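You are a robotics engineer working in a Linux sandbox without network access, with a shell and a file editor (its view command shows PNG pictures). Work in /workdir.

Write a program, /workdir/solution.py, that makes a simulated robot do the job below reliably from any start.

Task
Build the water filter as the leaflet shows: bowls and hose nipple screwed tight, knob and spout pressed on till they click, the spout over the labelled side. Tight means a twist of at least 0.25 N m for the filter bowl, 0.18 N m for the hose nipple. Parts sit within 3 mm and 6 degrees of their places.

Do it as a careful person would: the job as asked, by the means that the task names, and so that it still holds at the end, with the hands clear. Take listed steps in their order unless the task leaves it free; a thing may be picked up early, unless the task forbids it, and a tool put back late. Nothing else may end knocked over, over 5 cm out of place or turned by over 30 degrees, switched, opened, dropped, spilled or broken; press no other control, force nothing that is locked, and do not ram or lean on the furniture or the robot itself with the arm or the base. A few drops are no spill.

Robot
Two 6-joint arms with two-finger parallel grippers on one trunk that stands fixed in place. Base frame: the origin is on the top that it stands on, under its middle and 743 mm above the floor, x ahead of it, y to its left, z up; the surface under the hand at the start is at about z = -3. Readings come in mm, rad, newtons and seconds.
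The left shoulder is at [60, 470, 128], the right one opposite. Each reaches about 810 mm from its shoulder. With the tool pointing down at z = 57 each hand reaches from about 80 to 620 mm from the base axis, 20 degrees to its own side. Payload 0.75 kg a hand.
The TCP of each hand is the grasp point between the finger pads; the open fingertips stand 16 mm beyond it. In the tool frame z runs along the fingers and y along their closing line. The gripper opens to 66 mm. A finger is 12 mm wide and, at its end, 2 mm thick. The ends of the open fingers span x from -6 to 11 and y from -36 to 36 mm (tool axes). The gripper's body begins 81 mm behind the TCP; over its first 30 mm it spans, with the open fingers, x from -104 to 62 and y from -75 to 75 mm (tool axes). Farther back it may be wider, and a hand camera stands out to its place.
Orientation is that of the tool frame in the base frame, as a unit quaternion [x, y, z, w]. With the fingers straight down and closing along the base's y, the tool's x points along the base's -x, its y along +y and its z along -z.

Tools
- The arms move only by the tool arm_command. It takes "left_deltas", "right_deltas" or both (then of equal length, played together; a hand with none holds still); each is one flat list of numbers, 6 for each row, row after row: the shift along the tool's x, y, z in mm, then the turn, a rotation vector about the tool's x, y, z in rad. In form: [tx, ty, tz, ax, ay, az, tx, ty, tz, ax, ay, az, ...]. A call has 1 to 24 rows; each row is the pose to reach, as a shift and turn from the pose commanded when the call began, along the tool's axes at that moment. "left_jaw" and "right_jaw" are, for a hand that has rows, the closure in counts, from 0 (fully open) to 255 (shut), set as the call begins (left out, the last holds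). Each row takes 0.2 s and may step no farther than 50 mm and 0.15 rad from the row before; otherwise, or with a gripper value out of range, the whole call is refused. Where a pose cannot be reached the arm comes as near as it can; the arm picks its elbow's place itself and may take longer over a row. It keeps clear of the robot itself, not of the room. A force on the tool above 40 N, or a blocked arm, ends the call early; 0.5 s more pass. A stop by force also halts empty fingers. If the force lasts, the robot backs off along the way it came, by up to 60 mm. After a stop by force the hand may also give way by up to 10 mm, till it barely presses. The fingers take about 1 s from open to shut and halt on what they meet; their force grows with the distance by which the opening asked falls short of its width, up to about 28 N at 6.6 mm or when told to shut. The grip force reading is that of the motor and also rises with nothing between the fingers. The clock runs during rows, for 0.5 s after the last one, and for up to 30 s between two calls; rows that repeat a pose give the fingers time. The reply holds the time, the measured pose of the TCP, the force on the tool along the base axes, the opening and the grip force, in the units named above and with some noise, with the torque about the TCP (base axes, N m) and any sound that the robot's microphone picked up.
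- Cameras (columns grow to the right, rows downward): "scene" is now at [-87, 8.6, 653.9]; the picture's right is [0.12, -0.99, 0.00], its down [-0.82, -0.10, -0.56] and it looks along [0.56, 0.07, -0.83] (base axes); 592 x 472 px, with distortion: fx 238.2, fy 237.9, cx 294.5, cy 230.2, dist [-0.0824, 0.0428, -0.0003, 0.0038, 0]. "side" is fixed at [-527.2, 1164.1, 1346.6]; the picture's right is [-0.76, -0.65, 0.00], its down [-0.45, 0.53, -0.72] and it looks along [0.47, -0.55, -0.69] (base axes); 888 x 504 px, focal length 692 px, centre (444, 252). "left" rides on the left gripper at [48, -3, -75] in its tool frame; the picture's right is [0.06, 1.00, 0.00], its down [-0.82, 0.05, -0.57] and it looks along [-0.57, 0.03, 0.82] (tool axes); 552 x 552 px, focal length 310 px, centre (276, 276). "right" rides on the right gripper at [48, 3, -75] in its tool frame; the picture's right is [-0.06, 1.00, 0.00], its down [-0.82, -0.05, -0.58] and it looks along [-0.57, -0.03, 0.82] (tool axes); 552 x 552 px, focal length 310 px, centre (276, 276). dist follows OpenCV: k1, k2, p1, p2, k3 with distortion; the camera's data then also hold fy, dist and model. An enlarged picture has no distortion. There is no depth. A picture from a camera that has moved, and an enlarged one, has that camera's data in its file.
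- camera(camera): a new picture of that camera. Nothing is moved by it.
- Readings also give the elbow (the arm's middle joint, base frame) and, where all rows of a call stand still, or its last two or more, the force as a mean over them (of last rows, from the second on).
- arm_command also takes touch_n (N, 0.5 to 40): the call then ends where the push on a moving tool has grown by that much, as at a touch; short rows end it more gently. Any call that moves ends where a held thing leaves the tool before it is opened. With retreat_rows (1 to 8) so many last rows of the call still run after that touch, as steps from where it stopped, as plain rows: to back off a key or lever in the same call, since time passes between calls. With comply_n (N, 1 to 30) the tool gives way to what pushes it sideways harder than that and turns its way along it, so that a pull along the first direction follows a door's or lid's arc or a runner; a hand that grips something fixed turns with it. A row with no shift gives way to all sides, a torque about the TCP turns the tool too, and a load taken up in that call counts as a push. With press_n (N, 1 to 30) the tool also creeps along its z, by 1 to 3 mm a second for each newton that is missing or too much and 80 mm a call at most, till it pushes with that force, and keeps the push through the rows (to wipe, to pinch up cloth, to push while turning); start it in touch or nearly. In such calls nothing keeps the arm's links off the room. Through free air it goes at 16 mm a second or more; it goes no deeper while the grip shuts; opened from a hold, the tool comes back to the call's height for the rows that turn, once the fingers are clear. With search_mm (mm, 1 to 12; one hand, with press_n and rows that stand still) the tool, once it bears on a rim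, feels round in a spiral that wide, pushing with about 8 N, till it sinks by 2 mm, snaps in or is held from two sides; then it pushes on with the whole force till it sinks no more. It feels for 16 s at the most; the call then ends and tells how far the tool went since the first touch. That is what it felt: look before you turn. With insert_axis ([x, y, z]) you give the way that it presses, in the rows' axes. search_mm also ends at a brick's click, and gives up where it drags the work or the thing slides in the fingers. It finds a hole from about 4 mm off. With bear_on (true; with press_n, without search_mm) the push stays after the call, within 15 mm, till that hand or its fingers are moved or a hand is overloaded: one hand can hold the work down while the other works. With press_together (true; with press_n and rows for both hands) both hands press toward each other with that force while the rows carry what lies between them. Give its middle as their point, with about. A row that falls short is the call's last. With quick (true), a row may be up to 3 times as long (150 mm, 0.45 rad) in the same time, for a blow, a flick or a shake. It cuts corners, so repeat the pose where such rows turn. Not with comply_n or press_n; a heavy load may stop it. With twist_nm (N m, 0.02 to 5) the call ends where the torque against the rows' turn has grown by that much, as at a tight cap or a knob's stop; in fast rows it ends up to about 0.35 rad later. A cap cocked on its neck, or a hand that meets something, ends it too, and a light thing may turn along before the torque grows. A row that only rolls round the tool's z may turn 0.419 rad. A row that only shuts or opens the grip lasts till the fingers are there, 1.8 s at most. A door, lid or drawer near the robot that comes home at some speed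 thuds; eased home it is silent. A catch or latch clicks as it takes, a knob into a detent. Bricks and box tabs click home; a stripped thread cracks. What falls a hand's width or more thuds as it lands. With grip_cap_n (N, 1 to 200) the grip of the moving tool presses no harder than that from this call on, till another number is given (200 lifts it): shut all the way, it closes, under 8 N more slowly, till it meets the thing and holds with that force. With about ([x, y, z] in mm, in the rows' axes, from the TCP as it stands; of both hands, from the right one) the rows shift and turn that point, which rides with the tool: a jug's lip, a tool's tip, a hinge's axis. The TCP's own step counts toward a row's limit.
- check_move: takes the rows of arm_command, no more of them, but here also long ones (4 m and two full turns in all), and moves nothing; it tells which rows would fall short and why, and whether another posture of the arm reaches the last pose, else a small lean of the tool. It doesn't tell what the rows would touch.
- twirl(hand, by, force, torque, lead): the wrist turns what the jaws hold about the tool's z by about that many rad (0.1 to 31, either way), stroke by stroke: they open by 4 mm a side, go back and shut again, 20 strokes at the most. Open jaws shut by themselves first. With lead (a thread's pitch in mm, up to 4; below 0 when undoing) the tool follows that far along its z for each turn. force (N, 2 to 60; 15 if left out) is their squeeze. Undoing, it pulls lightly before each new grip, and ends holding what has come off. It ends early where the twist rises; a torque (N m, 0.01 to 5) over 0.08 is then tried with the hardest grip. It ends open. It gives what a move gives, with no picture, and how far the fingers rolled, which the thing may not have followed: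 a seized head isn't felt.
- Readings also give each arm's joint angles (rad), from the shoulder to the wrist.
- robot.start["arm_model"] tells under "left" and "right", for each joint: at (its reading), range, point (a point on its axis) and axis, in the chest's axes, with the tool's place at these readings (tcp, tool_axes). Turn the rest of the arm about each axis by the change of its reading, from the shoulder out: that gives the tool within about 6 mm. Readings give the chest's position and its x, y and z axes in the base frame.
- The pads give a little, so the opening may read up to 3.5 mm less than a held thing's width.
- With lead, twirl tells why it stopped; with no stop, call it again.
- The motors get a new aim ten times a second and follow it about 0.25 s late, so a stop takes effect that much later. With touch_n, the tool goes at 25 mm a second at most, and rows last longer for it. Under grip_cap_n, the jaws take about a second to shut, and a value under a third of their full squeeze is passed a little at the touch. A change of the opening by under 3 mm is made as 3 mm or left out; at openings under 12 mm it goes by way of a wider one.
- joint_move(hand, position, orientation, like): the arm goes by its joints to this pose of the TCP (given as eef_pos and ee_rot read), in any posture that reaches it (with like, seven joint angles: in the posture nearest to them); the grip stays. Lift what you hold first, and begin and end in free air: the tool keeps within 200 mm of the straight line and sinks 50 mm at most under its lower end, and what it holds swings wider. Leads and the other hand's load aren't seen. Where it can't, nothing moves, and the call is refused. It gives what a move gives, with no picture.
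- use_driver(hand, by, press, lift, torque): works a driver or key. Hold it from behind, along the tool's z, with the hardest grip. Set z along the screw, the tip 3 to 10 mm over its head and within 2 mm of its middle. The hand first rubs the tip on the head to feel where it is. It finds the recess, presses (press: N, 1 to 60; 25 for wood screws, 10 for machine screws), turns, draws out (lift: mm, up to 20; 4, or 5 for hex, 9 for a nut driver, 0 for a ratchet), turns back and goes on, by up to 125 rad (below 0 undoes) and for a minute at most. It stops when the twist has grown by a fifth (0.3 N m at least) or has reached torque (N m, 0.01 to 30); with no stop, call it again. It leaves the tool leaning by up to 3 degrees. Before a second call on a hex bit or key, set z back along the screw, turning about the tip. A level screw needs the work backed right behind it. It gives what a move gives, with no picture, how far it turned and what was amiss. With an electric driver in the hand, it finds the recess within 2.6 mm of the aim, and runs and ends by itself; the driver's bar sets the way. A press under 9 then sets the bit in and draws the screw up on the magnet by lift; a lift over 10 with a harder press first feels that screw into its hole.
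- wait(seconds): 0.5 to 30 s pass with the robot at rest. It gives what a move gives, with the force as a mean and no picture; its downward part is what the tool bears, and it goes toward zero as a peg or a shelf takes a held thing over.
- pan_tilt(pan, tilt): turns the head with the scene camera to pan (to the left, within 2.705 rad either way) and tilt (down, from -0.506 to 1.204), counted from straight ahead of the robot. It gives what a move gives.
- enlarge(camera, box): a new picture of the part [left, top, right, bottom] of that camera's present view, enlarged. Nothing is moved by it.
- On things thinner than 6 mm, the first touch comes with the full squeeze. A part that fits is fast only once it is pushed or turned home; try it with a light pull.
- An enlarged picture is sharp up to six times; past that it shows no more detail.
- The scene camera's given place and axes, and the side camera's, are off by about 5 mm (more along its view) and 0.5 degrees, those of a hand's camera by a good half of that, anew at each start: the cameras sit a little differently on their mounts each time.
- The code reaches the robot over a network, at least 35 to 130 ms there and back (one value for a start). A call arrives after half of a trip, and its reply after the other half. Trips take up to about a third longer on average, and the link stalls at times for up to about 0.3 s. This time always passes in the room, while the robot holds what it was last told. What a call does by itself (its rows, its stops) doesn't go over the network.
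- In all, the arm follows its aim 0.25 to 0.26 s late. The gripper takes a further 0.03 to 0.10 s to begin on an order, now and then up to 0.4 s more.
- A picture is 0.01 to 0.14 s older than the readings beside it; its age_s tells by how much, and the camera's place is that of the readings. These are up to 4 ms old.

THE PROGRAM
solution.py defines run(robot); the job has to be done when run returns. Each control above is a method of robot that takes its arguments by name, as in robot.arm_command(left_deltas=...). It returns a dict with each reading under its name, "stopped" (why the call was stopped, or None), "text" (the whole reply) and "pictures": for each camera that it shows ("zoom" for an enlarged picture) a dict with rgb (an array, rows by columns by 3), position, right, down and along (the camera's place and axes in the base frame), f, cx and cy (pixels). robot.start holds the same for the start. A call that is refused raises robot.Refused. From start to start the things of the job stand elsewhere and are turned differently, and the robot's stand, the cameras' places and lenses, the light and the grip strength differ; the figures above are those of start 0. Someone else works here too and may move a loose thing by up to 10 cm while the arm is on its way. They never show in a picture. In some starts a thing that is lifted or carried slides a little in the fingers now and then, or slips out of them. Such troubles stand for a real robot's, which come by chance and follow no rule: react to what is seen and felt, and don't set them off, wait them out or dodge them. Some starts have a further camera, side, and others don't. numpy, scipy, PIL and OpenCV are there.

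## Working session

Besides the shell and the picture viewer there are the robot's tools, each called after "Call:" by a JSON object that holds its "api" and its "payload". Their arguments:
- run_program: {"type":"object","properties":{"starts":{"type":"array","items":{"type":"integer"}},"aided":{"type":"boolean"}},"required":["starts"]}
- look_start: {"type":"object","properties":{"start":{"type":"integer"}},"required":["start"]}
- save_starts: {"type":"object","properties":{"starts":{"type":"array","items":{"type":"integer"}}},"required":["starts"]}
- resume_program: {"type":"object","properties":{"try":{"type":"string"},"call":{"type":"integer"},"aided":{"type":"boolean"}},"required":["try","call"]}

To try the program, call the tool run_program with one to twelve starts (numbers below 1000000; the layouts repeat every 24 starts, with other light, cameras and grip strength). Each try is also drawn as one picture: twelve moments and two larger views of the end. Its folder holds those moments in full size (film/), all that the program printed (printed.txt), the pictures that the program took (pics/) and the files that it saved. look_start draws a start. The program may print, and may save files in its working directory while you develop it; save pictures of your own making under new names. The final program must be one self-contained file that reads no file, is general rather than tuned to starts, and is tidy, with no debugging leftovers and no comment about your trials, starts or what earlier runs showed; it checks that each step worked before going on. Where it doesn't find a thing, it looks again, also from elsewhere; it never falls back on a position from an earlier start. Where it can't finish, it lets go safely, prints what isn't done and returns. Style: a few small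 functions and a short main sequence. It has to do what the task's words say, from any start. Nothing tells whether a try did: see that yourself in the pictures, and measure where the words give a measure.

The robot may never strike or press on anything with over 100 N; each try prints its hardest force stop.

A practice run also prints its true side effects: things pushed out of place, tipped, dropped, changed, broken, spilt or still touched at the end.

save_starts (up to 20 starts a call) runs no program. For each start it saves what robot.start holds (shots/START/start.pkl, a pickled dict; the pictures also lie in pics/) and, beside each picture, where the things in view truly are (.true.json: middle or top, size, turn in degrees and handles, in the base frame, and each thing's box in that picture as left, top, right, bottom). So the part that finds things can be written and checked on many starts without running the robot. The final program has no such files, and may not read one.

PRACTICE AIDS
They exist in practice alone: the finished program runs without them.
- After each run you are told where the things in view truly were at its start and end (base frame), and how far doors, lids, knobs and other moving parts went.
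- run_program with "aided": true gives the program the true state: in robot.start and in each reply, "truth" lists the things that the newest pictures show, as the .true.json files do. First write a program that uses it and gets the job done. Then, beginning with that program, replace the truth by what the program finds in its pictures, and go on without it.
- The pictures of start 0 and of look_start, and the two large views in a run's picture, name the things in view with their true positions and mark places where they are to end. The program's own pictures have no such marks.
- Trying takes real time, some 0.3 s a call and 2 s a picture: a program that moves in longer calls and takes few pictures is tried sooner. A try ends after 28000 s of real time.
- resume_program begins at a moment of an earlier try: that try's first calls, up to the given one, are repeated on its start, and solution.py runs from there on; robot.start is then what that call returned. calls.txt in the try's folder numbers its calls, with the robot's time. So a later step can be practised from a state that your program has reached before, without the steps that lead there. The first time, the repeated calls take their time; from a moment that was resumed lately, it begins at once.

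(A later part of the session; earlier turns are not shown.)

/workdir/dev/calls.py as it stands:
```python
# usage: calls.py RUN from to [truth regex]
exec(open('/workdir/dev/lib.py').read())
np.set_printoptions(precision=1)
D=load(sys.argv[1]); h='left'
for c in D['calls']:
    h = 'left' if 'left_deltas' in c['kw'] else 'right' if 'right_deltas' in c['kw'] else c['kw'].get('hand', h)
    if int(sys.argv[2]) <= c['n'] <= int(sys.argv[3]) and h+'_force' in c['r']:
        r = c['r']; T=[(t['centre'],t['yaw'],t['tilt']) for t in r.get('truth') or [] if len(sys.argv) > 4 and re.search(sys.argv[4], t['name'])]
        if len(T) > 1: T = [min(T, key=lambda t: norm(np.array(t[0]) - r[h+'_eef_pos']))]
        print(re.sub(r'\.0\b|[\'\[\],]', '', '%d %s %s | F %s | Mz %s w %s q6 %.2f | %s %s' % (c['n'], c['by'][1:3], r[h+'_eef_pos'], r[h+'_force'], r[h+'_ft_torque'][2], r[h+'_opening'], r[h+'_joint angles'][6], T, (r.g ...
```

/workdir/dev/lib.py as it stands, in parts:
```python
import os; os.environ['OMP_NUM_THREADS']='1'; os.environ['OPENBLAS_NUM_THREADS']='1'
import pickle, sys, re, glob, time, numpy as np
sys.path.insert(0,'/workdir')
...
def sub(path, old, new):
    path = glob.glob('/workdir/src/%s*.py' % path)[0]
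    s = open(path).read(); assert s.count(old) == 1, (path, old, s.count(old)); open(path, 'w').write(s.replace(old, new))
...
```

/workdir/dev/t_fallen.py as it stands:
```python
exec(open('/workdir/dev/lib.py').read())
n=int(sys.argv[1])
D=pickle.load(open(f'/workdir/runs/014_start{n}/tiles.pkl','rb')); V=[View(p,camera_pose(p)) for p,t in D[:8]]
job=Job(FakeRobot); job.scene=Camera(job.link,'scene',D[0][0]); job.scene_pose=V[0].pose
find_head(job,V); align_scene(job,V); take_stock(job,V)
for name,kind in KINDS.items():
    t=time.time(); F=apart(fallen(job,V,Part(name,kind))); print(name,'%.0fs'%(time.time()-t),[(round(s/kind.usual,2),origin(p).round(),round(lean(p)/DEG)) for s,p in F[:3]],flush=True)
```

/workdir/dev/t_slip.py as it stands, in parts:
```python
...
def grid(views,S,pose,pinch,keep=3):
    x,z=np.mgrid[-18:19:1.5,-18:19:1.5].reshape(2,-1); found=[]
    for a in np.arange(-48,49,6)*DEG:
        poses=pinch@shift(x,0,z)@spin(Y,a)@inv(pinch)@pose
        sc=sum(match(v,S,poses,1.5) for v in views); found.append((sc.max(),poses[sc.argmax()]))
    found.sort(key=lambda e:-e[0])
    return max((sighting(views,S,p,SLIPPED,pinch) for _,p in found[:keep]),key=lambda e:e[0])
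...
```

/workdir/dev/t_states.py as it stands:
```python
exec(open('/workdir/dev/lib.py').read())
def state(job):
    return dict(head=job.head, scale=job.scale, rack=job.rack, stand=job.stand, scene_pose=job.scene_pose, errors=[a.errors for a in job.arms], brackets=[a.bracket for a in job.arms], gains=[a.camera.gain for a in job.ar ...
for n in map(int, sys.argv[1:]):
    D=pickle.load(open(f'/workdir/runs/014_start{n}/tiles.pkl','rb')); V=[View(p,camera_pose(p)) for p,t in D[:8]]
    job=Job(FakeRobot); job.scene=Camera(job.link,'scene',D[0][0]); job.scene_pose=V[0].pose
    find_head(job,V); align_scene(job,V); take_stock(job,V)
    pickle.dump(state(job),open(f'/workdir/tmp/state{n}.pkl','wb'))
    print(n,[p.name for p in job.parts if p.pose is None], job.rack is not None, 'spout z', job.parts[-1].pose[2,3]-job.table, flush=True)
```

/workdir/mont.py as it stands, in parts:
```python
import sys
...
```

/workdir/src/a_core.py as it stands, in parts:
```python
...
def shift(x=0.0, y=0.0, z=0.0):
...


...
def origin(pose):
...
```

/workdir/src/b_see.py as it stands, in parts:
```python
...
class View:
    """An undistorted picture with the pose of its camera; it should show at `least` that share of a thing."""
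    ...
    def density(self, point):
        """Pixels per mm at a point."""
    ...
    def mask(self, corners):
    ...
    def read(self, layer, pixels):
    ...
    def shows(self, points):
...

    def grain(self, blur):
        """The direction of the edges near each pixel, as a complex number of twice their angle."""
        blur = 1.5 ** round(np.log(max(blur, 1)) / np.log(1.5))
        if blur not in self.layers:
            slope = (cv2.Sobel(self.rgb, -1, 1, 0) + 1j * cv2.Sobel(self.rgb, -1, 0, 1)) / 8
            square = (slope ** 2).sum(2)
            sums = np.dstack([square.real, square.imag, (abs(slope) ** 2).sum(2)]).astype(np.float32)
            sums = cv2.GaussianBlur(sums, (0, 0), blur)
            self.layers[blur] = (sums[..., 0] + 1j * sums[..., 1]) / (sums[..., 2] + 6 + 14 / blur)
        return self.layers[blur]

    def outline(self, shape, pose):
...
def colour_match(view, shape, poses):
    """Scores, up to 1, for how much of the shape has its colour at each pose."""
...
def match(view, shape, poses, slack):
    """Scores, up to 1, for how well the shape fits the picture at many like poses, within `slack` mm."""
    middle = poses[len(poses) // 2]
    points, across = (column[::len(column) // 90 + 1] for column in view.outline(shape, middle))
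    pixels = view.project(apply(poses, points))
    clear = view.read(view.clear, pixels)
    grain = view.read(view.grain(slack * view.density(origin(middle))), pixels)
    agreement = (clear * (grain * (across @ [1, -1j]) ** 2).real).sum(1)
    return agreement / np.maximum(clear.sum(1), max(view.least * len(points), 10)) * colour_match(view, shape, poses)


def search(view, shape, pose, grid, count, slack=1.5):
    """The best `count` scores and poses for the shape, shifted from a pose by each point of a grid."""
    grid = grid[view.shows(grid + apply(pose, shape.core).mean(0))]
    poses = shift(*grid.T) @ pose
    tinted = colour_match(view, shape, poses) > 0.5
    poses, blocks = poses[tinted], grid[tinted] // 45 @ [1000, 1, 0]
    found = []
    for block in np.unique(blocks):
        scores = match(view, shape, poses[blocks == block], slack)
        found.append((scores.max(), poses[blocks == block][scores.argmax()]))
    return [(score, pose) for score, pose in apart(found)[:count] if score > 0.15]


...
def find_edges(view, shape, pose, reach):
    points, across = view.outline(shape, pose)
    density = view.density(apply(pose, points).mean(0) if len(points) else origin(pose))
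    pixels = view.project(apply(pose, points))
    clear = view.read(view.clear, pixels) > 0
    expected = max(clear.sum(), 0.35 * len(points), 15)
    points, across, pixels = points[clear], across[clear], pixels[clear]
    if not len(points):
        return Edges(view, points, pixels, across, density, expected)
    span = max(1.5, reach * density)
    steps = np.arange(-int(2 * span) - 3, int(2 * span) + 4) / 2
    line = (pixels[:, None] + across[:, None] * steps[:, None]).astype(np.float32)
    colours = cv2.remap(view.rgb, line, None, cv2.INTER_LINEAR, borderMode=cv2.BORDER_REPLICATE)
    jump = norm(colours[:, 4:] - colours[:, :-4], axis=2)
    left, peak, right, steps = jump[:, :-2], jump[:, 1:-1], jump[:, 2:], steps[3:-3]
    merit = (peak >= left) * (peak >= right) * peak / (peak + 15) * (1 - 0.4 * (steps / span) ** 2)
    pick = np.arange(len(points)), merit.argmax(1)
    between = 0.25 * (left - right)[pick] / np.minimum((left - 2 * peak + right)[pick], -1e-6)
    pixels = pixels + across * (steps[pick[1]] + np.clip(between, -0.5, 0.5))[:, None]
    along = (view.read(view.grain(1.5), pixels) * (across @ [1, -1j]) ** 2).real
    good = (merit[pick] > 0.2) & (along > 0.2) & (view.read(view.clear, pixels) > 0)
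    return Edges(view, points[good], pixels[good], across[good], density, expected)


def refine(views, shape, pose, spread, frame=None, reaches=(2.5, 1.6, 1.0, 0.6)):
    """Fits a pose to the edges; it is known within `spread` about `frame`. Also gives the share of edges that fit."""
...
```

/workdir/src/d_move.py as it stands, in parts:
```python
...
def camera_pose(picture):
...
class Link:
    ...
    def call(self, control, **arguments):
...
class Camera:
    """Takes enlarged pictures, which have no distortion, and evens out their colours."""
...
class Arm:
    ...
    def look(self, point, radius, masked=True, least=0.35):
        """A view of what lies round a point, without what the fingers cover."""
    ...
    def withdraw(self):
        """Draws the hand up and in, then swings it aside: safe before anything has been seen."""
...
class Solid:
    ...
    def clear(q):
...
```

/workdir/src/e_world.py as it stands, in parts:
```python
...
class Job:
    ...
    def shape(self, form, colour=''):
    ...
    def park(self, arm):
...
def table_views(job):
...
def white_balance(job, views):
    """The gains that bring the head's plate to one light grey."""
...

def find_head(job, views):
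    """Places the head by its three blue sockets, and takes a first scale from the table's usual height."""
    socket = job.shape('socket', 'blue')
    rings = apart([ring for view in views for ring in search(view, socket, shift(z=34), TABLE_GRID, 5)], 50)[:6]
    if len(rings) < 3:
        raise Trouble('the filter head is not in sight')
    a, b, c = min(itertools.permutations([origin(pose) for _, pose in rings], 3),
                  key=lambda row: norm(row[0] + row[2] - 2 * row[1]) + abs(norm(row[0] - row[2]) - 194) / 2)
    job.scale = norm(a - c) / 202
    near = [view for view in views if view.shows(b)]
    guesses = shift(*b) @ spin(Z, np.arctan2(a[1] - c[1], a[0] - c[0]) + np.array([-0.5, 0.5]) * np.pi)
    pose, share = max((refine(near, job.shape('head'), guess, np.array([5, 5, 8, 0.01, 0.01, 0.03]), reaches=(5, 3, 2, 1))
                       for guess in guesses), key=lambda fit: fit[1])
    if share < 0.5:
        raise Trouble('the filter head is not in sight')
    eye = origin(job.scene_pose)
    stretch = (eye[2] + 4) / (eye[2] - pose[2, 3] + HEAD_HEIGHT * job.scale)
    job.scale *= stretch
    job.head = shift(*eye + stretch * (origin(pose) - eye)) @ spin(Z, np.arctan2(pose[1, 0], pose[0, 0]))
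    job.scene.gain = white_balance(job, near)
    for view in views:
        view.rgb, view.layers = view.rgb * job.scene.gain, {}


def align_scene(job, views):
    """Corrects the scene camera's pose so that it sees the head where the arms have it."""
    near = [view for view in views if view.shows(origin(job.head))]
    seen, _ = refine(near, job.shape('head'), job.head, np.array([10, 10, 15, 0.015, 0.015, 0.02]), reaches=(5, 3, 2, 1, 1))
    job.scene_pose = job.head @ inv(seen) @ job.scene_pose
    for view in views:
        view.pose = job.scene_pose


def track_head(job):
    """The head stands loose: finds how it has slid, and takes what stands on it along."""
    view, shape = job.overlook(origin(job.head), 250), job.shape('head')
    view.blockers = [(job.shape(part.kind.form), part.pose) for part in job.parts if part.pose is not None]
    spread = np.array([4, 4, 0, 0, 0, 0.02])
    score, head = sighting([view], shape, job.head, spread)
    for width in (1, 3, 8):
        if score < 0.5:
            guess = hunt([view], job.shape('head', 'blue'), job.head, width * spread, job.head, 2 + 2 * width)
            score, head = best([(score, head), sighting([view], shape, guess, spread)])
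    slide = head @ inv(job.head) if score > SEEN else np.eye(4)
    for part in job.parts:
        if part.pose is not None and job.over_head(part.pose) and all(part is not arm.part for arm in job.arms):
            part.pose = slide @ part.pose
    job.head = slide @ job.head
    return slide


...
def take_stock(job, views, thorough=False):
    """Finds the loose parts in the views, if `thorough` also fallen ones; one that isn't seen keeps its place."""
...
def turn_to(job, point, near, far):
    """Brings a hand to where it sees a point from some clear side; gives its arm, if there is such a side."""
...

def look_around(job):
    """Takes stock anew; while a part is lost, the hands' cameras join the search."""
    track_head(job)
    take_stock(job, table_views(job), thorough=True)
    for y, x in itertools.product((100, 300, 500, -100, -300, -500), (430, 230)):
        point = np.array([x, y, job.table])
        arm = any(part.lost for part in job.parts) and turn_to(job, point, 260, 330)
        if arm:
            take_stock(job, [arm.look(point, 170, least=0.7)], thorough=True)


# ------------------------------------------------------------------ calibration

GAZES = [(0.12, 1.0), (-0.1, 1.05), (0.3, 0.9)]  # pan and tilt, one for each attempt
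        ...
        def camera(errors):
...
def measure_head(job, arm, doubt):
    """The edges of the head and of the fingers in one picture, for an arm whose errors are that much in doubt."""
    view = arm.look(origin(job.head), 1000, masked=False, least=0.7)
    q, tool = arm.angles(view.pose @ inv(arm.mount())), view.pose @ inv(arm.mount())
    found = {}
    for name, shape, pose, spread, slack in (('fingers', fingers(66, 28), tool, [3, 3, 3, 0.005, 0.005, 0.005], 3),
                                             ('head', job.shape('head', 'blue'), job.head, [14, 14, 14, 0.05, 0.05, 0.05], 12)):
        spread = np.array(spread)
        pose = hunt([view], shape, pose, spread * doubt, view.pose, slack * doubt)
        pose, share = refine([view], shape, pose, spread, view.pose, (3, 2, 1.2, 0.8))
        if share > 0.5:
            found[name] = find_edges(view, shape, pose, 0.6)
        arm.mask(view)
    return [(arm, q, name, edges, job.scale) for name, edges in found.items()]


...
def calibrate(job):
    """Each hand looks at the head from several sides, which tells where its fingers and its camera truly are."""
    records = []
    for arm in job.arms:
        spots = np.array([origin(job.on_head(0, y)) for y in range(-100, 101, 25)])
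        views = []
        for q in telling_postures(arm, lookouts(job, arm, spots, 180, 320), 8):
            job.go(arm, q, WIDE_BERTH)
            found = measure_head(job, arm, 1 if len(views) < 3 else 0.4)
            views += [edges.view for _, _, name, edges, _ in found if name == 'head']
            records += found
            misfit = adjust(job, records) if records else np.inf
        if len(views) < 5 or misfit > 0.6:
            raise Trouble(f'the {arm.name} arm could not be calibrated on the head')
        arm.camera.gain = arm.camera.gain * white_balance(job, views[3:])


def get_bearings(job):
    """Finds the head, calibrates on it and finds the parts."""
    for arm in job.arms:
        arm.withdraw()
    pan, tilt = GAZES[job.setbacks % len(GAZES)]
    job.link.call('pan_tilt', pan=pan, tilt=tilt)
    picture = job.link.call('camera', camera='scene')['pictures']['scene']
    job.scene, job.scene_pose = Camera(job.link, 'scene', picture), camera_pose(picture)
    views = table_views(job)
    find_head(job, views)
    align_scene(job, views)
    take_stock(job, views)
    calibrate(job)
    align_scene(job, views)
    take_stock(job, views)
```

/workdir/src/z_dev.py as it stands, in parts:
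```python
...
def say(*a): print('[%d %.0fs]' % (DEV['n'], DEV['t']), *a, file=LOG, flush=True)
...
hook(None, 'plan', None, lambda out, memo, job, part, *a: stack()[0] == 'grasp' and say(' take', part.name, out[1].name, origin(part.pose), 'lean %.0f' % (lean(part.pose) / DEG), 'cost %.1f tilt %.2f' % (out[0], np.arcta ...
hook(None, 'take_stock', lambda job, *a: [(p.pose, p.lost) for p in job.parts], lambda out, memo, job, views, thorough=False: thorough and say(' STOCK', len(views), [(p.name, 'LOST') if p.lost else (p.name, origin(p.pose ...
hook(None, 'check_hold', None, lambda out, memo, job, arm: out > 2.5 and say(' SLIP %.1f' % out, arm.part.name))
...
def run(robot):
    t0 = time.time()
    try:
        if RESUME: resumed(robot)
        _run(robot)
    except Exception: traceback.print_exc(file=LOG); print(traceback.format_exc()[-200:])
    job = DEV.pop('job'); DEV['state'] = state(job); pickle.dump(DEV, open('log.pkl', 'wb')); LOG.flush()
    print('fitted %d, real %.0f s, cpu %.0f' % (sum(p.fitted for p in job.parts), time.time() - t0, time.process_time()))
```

```bash
cd /workdir; free -m; cat /sys/fs/cgroup/memory.max /sys/fs/cgroup/memory.peak /sys/fs/cgroup/memory.events 2>/dev/null; df -h /workdir | tail -1; du -sh runs; for s in 49 57 58 59; do ls runs/021_start$s; cat runs/021_start$s/printed.txt; tail -2 runs/021_start$s/calls.txt; done; dmesg 2>/dev/null | tail -5; python - <<'E'
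import resource,sys
sys.argv=['x','27']
exec(open('dev/t_states.py').read())
print(resource.getrusage(resource.RUSAGE_SELF).ru_maxrss/1024,'MB', V[0].rgb.shape, [(k,v.dtype) for k,v in V[1].layers.items()], sum(l.nbytes for v in V for l in v.layers.values())/1e6)
E
```

```text
               total        used        free      shared  buff/cache   available
Mem:            3984         340        3466          13         408        3644
Swap:              0           0           0
/dev/vda        252G  4.3G   77G   6% /
2.9G	runs
calls.txt
film
film.png
log.txt
pics
printed.txt
solution.py
48 113.9 s enlarge
49 118.1 s arm_command
log.txt
pics
printed.txt
solution.py
log.txt
pics
printed.txt
solution.py
calls.txt
film
film.png
log.txt
pics
printed.txt
solution.py
46 99.6 s arm_command
47 99.7 s enlarge
27 [] True spout z 19.519595488533298
290.1328125 MB (476, 592, 3) [(1.5, dtype('complex64')), ('green', dtype('bool')), (1.0, dtype('complex64')), ('grey', dtype('bool')), (2.25, dtype('complex64')), ('red', dtype('bool')), ('white', dtype('bool')), ('black', dtype('bool')), ('orange', dtype('bool')), ('blue', dtype('bool')), ('', dtype('bool'))] 83.410432tail: cannot open 'runs/021_start57/calls.txt' for reading: No such file or directory
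tail: cannot open 'runs/021_start58/calls.txt' for reading: No such file or directory
```

```bash
cd /workdir
python - <<'E'
exec(open('dev/lib.py').read())
sub('b_','''    poses = shift(*grid.T) @ pose
    tinted = colour_match(view, shape, poses) > 0.5
    poses, blocks = poses[tinted], grid[tinted] // 45 @ [1000, 1, 0]
    found = []
    for block in np.unique(blocks):
        scores = match(view, shape, poses[blocks == block], slack)
        found.append((scores.max(), poses[blocks == block][scores.argmax()]))
''','''    blocks, found = grid // 45 @ [1000, 1, 0], []
    for block in np.unique(blocks):
        poses = shift(*grid[blocks == block].T) @ pose
        poses = poses[colour_match(view, shape, poses) > 0.5]
        if len(poses):
            scores = match(view, shape, poses, slack)
            found.append((scores.max(), poses[scores.argmax()].copy()))
''')
sub('e_','''        arm.mask(view)
    return [(arm''','''        arm.mask(view)
    view.layers.clear()
    return [(arm''')
sub('e_','''    job.scene.gain = white_balance(job, near)
    for view in views:
        view.rgb, view.layers = view.rgb * job.scene.gain, {}
''','''    job.scene.gain = white_balance(job, near)
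''')
sub('e_','''def find_head(job, views):
    """Places the head by its three blue sockets, and takes a first scale from the table's usual height."""
    socket = job.shape('socket', 'blue')''','''def find_head(job):
    """Places the head by its three blue sockets, and takes a first scale from the table's usual height."""
    views, socket = table_views(job), job.shape('socket', 'blue')''')
s=open('src/e_world.py').read()
a=s.index('def align_scene('); b=s.index('def track_head('); s=s[:a]+s[b:]
a=s.index('def look_around('); b=s.index('# ------------------------------------------------------------------ calibration')
s=s[:a]+'''def seek_lost(job):
    """While a part is lost, looks over the table with the hands' cameras."""
    for x, y in itertools.product((450, 230), (-100, 100, 300, 500, -300, -500)):
        point = np.array([x, y, job.table + 60])
        arm = any(part.lost for part in job.parts) and turn_to(job, point, 250, 320)
        if arm:
            take_stock(job, [arm.look(point, 170, least=0.7)], thorough=job.setbacks > 0)


'''+s[b:]
a=s.index('def get_bearings(')
s=s[:a]+'''def survey(job):
    """Corrects the scene camera's pose so that it sees the head where the arms have it, and finds the parts."""
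    views = table_views(job)
    near = [view for view in views if view.shows(origin(job.head))]
    spread = np.array([10, 10, 15, 0.015, 0.015, 0.02])
    seen, _ = refine(near, job.shape('head'), job.head, spread, reaches=(5, 3, 2, 1, 1))
    job.scene_pose = job.head @ inv(seen) @ job.scene_pose
    for view in views:
        view.pose = job.scene_pose
    take_stock(job, views)


def get_bearings(job):
    """Finds the head, calibrates on it and finds the parts."""
    for arm in job.arms:
        arm.withdraw()
    pan, tilt = GAZES[job.setbacks % len(GAZES)]
    job.link.call('pan_tilt', pan=pan, tilt=tilt)
    picture = job.link.call('camera', camera='scene')['pictures']['scene']
    job.scene, job.scene_pose = Camera(job.link, 'scene', picture), camera_pose(picture)
    find_head(job)
    survey(job)
    calibrate(job)
    survey(job)
    seek_lost(job)
'''
open('src/e_world.py','w').write(s)
sub('e_','''        arm.camera.gain = arm.camera.gain * white_balance(job, views[3:])
''','''        arm.camera.gain = arm.camera.gain * white_balance(job, views[3:])
        job.park(arm)
''')
sub('g_','''        look_around(job)
''','''        track_head(job)
        take_stock(job, table_views(job), thorough=True)
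        seek_lost(job)
''')
sub('z_',"lambda job, *a: [(p.pose, p.lost) for p in job.parts], lambda out, memo, job, views, thorough=False: thorough and say(","lambda job, *a, **k: [(p.pose, p.lost) for p in job.parts], lambda out, memo, job, views, thorough=False: sum(m[1] for m in memo) < 16 and say(")
sub('z_',"print('fitted %d, real %.0f s, cpu %.0f' % (sum(p.fitted for p in job.parts), time.time() - t0, time.process_time()))","print('real %.0f s, cpu %.0f, %d MB' % (time.time() - t0, time.process_time(), resource.getrusage(0).ru_maxrss / 1024))")
sub('z_',"import pickle,","import resource, pickle,")
for f in ('dev/t_states.py','dev/t_fallen.py'):
    s=open(f).read().replace("find_head(job,V); align_scene(job,V); take_stock(job,V)","table_views=lambda job: [View(dict(p,rgb=p['rgb']*job.scene.gain),job.scene_pose) for p,t in D[:8]]; del V; find_head(job); survey(job); V=table_views(job)"); open(f,'w').write(s)
E
python - <<'E'
import resource,sys,os
os.chdir('/workdir')
sys.argv=['x','27']
exec(open('dev/lib.py').read()); print(resource.getrusage(resource.RUSAGE_SELF).ru_maxrss/1024)
exec(open('dev/t_states.py').read())
print(resource.getrusage(resource.RUSAGE_SELF).ru_maxrss/1024,'MB',time.process_time())
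E
for s in 48 50 51 52 53 55 56; do echo "#### $s"; ./lg 021_start$s "TROUBLE|tightened nip|SLIP|NEWS|STOCK" 170 | grep -v "torque grew\|snap"; ./lg 021_start$s "head (inspect|line)" | tail -1; done
```

```text
96.1171875
27 [] True spout z 19.51959547815346
256.7109375 MB 15.598154319
#### 48
[161 370s] tightened nipple 0.21 0.36/31 0.33/31 0.30/31 0.24/31 0.36/31 0.38/30
[768 1358s] SLIP 2.6 knob
[844 1462s] head inspect score 0.68 [-2.17 0.33 0.57]
#### 50
[165 420s] tightened nipple 0.23 0.32/28 0.38/28 0.28/29 0.25/28 0.19/28 0.28/28 0.09/28 0.19/28 0.32/28 0.38/28 0.48/28
[809 1491s] SLIP 2.5 knob
[859 1563s] SLIP 3.4 spout
[879 1592s] head inspect score 0.67 [-0.73 0.18 0.08]
#### 51
[163 417s] tightened nipple 0.22 0.36/30 0.34/30 0.26/30 0.20/30 0.14/30 0.24/30 0.37/29 0.46/29
[764 1394s] SLIP 2.6 knob
[839 1500s] head inspect score 0.64 [-0.74 0. 0.17]
#### 52
[152 399s] tightened nipple 0.31 0.46/31 0.50/31
[784 1448s] SLIP 3.0 spout
[807 1479s] head inspect score 0.67 [-0.74 -0.07 0.15]
#### 53
[147 353s] tightened nipple 0.25 0.40/28 0.50/28
[665 1176s] TROUBLE no bowl is in sight ['bring', 'fit', 'persist', 'run', '<module>', '_run_code']
[663 1176s] head inspect score 0.72 [-1.33 0.28 0.39]
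#### 55
[140 375s] NEWS ['roll', 'run_down', 'screw', 'fasten'] stopped in row 13 (left hand): the held thing left the tool;
[162 422s] tightened nipple 0.23 0.30/29 0.34/29 0.32/29 0.24/28 0.20/28 0.38/28 0.46/28
[869 1572s] head inspect score 0.67 [-8.37 1.68 2.5 ]
#### 56
[128 362s] NEWS ['roll', 'run_down', 'screw', 'fasten'] stopped in row 14 (left hand): the held thing left the tool;
[155 415s] tightened nipple 0.24 0.13/28 0.23/28 0.24/28 0.25/27 0.29/27 0.31/27 0.36/27 0.21/27 0.39/27 0.26/28 0.37/28 0.41/28
[810 1476s] head inspect score 0.63 [-9.24 3.85 3. ]
```

```bash
cd /workdir && python - <<'E'
exec(open('dev/lib.py').read())
sub('b_','''    def grain(self, blur):
        """The direction of the edges near each pixel, as a complex number of twice their angle."""
''','''    def agreement(self, pixels, across, blur):
        """From -1 to 1: how well the edges near the pixels run square to the directions `across`."""
''')
sub('b_','''            self.layers[blur] = (sums[..., 0] + 1j * sums[..., 1]) / (sums[..., 2] + 6 + 14 / blur)
        return self.layers[blur]
''','''            self.layers[blur] = np.int8(np.round(127 * sums[..., :2] / (sums[..., 2:] + 6 + 14 / blur)))
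        grain, square = self.read(self.layers[blur], pixels), (across @ [1, 1j]) ** 2 / 127
        return grain[..., 0] * square.real + grain[..., 1] * square.imag
''')
sub('b_','''    grain = view.read(view.grain(slack * view.density(origin(middle))), pixels)
    agreement = (clear * (grain * (across @ [1, -1j]) ** 2).real).sum(1)
''','''    agreement = (clear * view.agreement(pixels, across, slack * view.density(origin(middle)))).sum(1)
''')
sub('b_','''    along = (view.read(view.grain(1.5), pixels) * (across @ [1, -1j]) ** 2).real
    good = (merit[pick] > 0.2) & (along > 0.2) &''','''    good = (merit[pick] > 0.2) & (view.agreement(pixels, across, 1.5) > 0.2) &''')
import subprocess
for r in sorted(glob.glob('runs/02[01]_*/log.pkl')):
    L=open(r[:-3]+'txt').read()
    out=[]
    for m in re.finditer(r'rolled (\S+) z (\S+).*M \[.*, (\S+)\]|tightened (\w+)',L):
        out.append('|' if m[4] else '%s%s'%('' if float(m[1])>5.5 else '(%s)'%m[1],m[3][1:]))
    print(r[5:16],' '.join(out))
E
python dev/calls.py 021_start48 134 163 nipple | cut -c1-140;  python dev/calls.py 021_start56 126 131 nipple | cut -c1-160
```

```text
020_start24 .1 .21 .08 (2.34)0.31 |
020_start26 .17 .09 .16 (5.26)0.1 | .14 .14 (3.41)0.38 | .14 .12 (3.43)0.45 | .14 .15 (3.12)0.42 |
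020_start27 .07 .11 .09 (3.07)0.24 |
020_start28 .13 .11 .14 (5.16)0.11 | .14 .18 (1.25)0.13 | .08 .13 (1.53)0.17 | .17 .16 (1.67)0.37 |
020_start31 .06 .1 .16 .06 | .15 .17 (2.66)0.08 | .11 .12 (2.14)0.3 | .13 .12 (2.39)0.25 |
020_start33 .07 .12 .23 (1.10)0.08 | .15 .11 (2.23)0.17 | .13 .1 (2.58)0.27 | .12 .14 (1.73)0.12 |
020_start35 .09 .16 .07 (5.08).05 | .17 .11 (0.23)0.36 | .12 .14 (0.64)0.32 | .12 .12 (0.75)0.41 |
021_start48 .14 .09 .08 (2.06)0.13 | .15 .14 (1.57)0.13 | .1 .12 (1.88)0.18 | .14 .15 (1.97)0.15 |
021_start50 .12 .05 .15 .29 | .14 .12 (3.15)0.31 | .16 .13 (3.26)0.3 | .15 .15 (3.30)0.33 |
021_start51 .14 .07 .13 (2.34)0.18 | .14 .11 (2.01)0.06 | .11 .09 (1.81)0.27 | .1 .11 (2.14)0.17 |
021_start52 .18 .16 .12 0.03 | .13 .14 (1.24)0.16 | .13 .09 (1.56)0.14 | .15 .15 (1.27)0.16 |
021_start53 .12 .15 .05 .31 | .12 .13 (2.92)0.38 | .16 .14 (2.64)0.09 |
021_start54 
021_start55 .07 .09 .15 (5.16).08 | .1 .16 (2.26)0.15 | .15 .09 (2.01)0.47 | .12 .13 (2.35)0.33 |
021_start56 .09 .17 .11 | .16 .18 (4.47)0.3 | .18 .17 (4.24)0.25 | .12 .17 (4.44)0.33 |
134 follow glide 307 283.9 98.4 | F 0.5 0.1 -5.9 | Mz 0.01 w 49.9 q6 -2.85 | (307 288 72 -27 0) 
135 roll wind_back 307.2 282.7 100 | F 2.2 -0.5 -3.9 | Mz -0.06 w 49.9 q6 2.83 | (307 288 72 -27 0) 
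136 follow nudge 309.9 282.2 101.1 | F -4.5 4.6 -1.9 | Mz -0.06 w 49.9 q6 2.85 | (307 288 72 -27 0) 
137 follow glide 309.1 281.5 75.4 | F -0.2 0.2 3.8 | Mz 0.06 w 49.9 q6 2.85 | (307 288 72 -27 0) 
138 grip wind_back 308.2 281.1 73.9 | F -1.1 0.4 2.5 | Mz 0.04 w 31.2 q6 2.85 | (307 288 72 -27 0) 
139 push run_down 308.2 281 73.8 | F 0.7 1.3 8.2 | Mz -0.08 w 31.2 q6 2.85 | (307 288 72 -27 0) 
140 roll run_down 296.8 280.9 69.1 | F -1.3 -0.3 1 | Mz -0.13 w 27.3 q6 0.79 | (307 288 71 -110 0) row 6 (left hand): the torque grew by the
141 grip unhand 297.8 280.4 69.2 | F 0.2 -0.7 1.4 | Mz 0.03 w 49.9 q6 0.79 | (307 288 71 -110 0) 
142 follow glide 297.8 280.4 69.2 | F -1.4 0.8 -1.3 | Mz -0.03 w 49.9 q6 0.79 | (307 288 71 -110 0) 
143 follow glide 296.7 281.2 93.8 | F 0.6 -0.2 -4.7 | Mz 0.01 w 49.9 q6 0.79 | (307 288 71 -110 0) 
147 follow travel 303.2 282.4 124.8 | F 0.4 -1 3.5 | Mz -0.07 w 49.9 q6 2.22 | (307 288 71 -110 0) 
148 follow travel 306 283.5 107.1 | F 0.5 -0.7 0.1 | Mz -0.11 w 49.9 q6 2.84 | (307 288 71 -110 0) 
149 follow nudge 306.7 285.4 100.9 | F -0.2 -0.6 3.1 | Mz -0.12 w 49.9 q6 2.84 | (307 288 71 -110 0) 
150 follow nudge 304.5 285.4 99.3 | F 6.2 -2.6 -0.6 | Mz -0.07 w 49.9 q6 2.85 | (307 288 71 -110 0) 
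151 follow glide 303.4 285.5 75.6 | F 0.8 -0.7 4 | Mz -0.06 w 49.9 q6 2.85 | (307 288 71 -110 0) 
152 follow nudge 304.3 285.3 75.2 | F -4.8 4.1 -1.2 | Mz 0.03 w 49.9 q6 2.85 | (307 288 71 -110 0) 
153 grip wind_back 305.3 285.5 75.1 | F -5 3.4 0.4 | Mz 0.15 w 30.9 q6 2.84 | (307 288 71 -110 0) 
154 tighten screw 305.3 285.6 75.2 | F -2.9 1.5 0.1 | Mz 0.36 w 30.9 q6 2.81 | (307 288 71 -110 0) 
155 tighten screw 305.5 285.7 75.2 | F -5.7 3.8 0.6 | Mz 0.33 w 30.9 q6 2.76 | (307 288 71 -110 0) 
156 tighten screw 305.8 285.6 75.2 | F -5.2 3.2 -0.5 | Mz 0.3 w 30.9 q6 2.71 | (307 288 71 -110 0) 
157 tighten screw 305.9 285.7 75.3 | F -3.8 3.9 0.2 | Mz 0.24 w 30.7 q6 2.66 | (307 288 71 -110 0) 
158 tighten screw 306.1 285.5 75.3 | F -5.7 2.9 -0.2 | Mz 0.36 w 30.7 q6 2.61 | (307 288 71 -111 0) 
159 tighten screw 306.3 285.3 75.4 | F -3.4 1 0.3 | Mz 0.38 w 30.4 q6 2.56 | (307 288 71 -111 0) 
160 grip unhand 306 285.2 75.3 | F -5.2 2.5 -1.4 | Mz 0.08 w 49.4 q6 2.54 | (307 288 71 -111 0) 
161 follow glide 305.9 285.4 101.2 | F 0 -0.2 -5.2 | Mz 0.04 w 49.4 q6 2.54 | (307 288 71 -111 0) 
126 grip wind_back 267.6 322 69.4 | F 2.4 -1.3 4.6 | Mz 0.05 w 27.9 q6 2.85 | (268 321 64 -53 0) 
127 push run_down 267.6 322 69.4 | F 4.3 -4.5 5.9 | Mz -0.06 w 27.9 q6 2.85 | (268 321 64 -53 0) 
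128 roll run_down 270.3 318.6 68.3 | F 1.5 -3.6 -1.7 | Mz 0.11 w 7.8 q6 -2.84 | (251 324 63 76 0) row 14 (left hand): the held thing left the tool; the comma
129 grip unhand 271.1 318.4 68.4 | F 1.4 -0.4 1.3 | Mz -0.07 w 46.2 q6 -2.84 | (251 325 63 77 0) 
130 follow glide 270.8 318.6 68.4 | F -4.6 2.1 -0.2 | Mz 0 w 46.2 q6 -2.84 | (251 325 63 77 0) 
131 follow glide 271.6 318 92.4 | F -1.5 0.4 -5.7 | Mz -0.02 w 46.2 q6 -2.84 | (251 325 63 77 0) 
```

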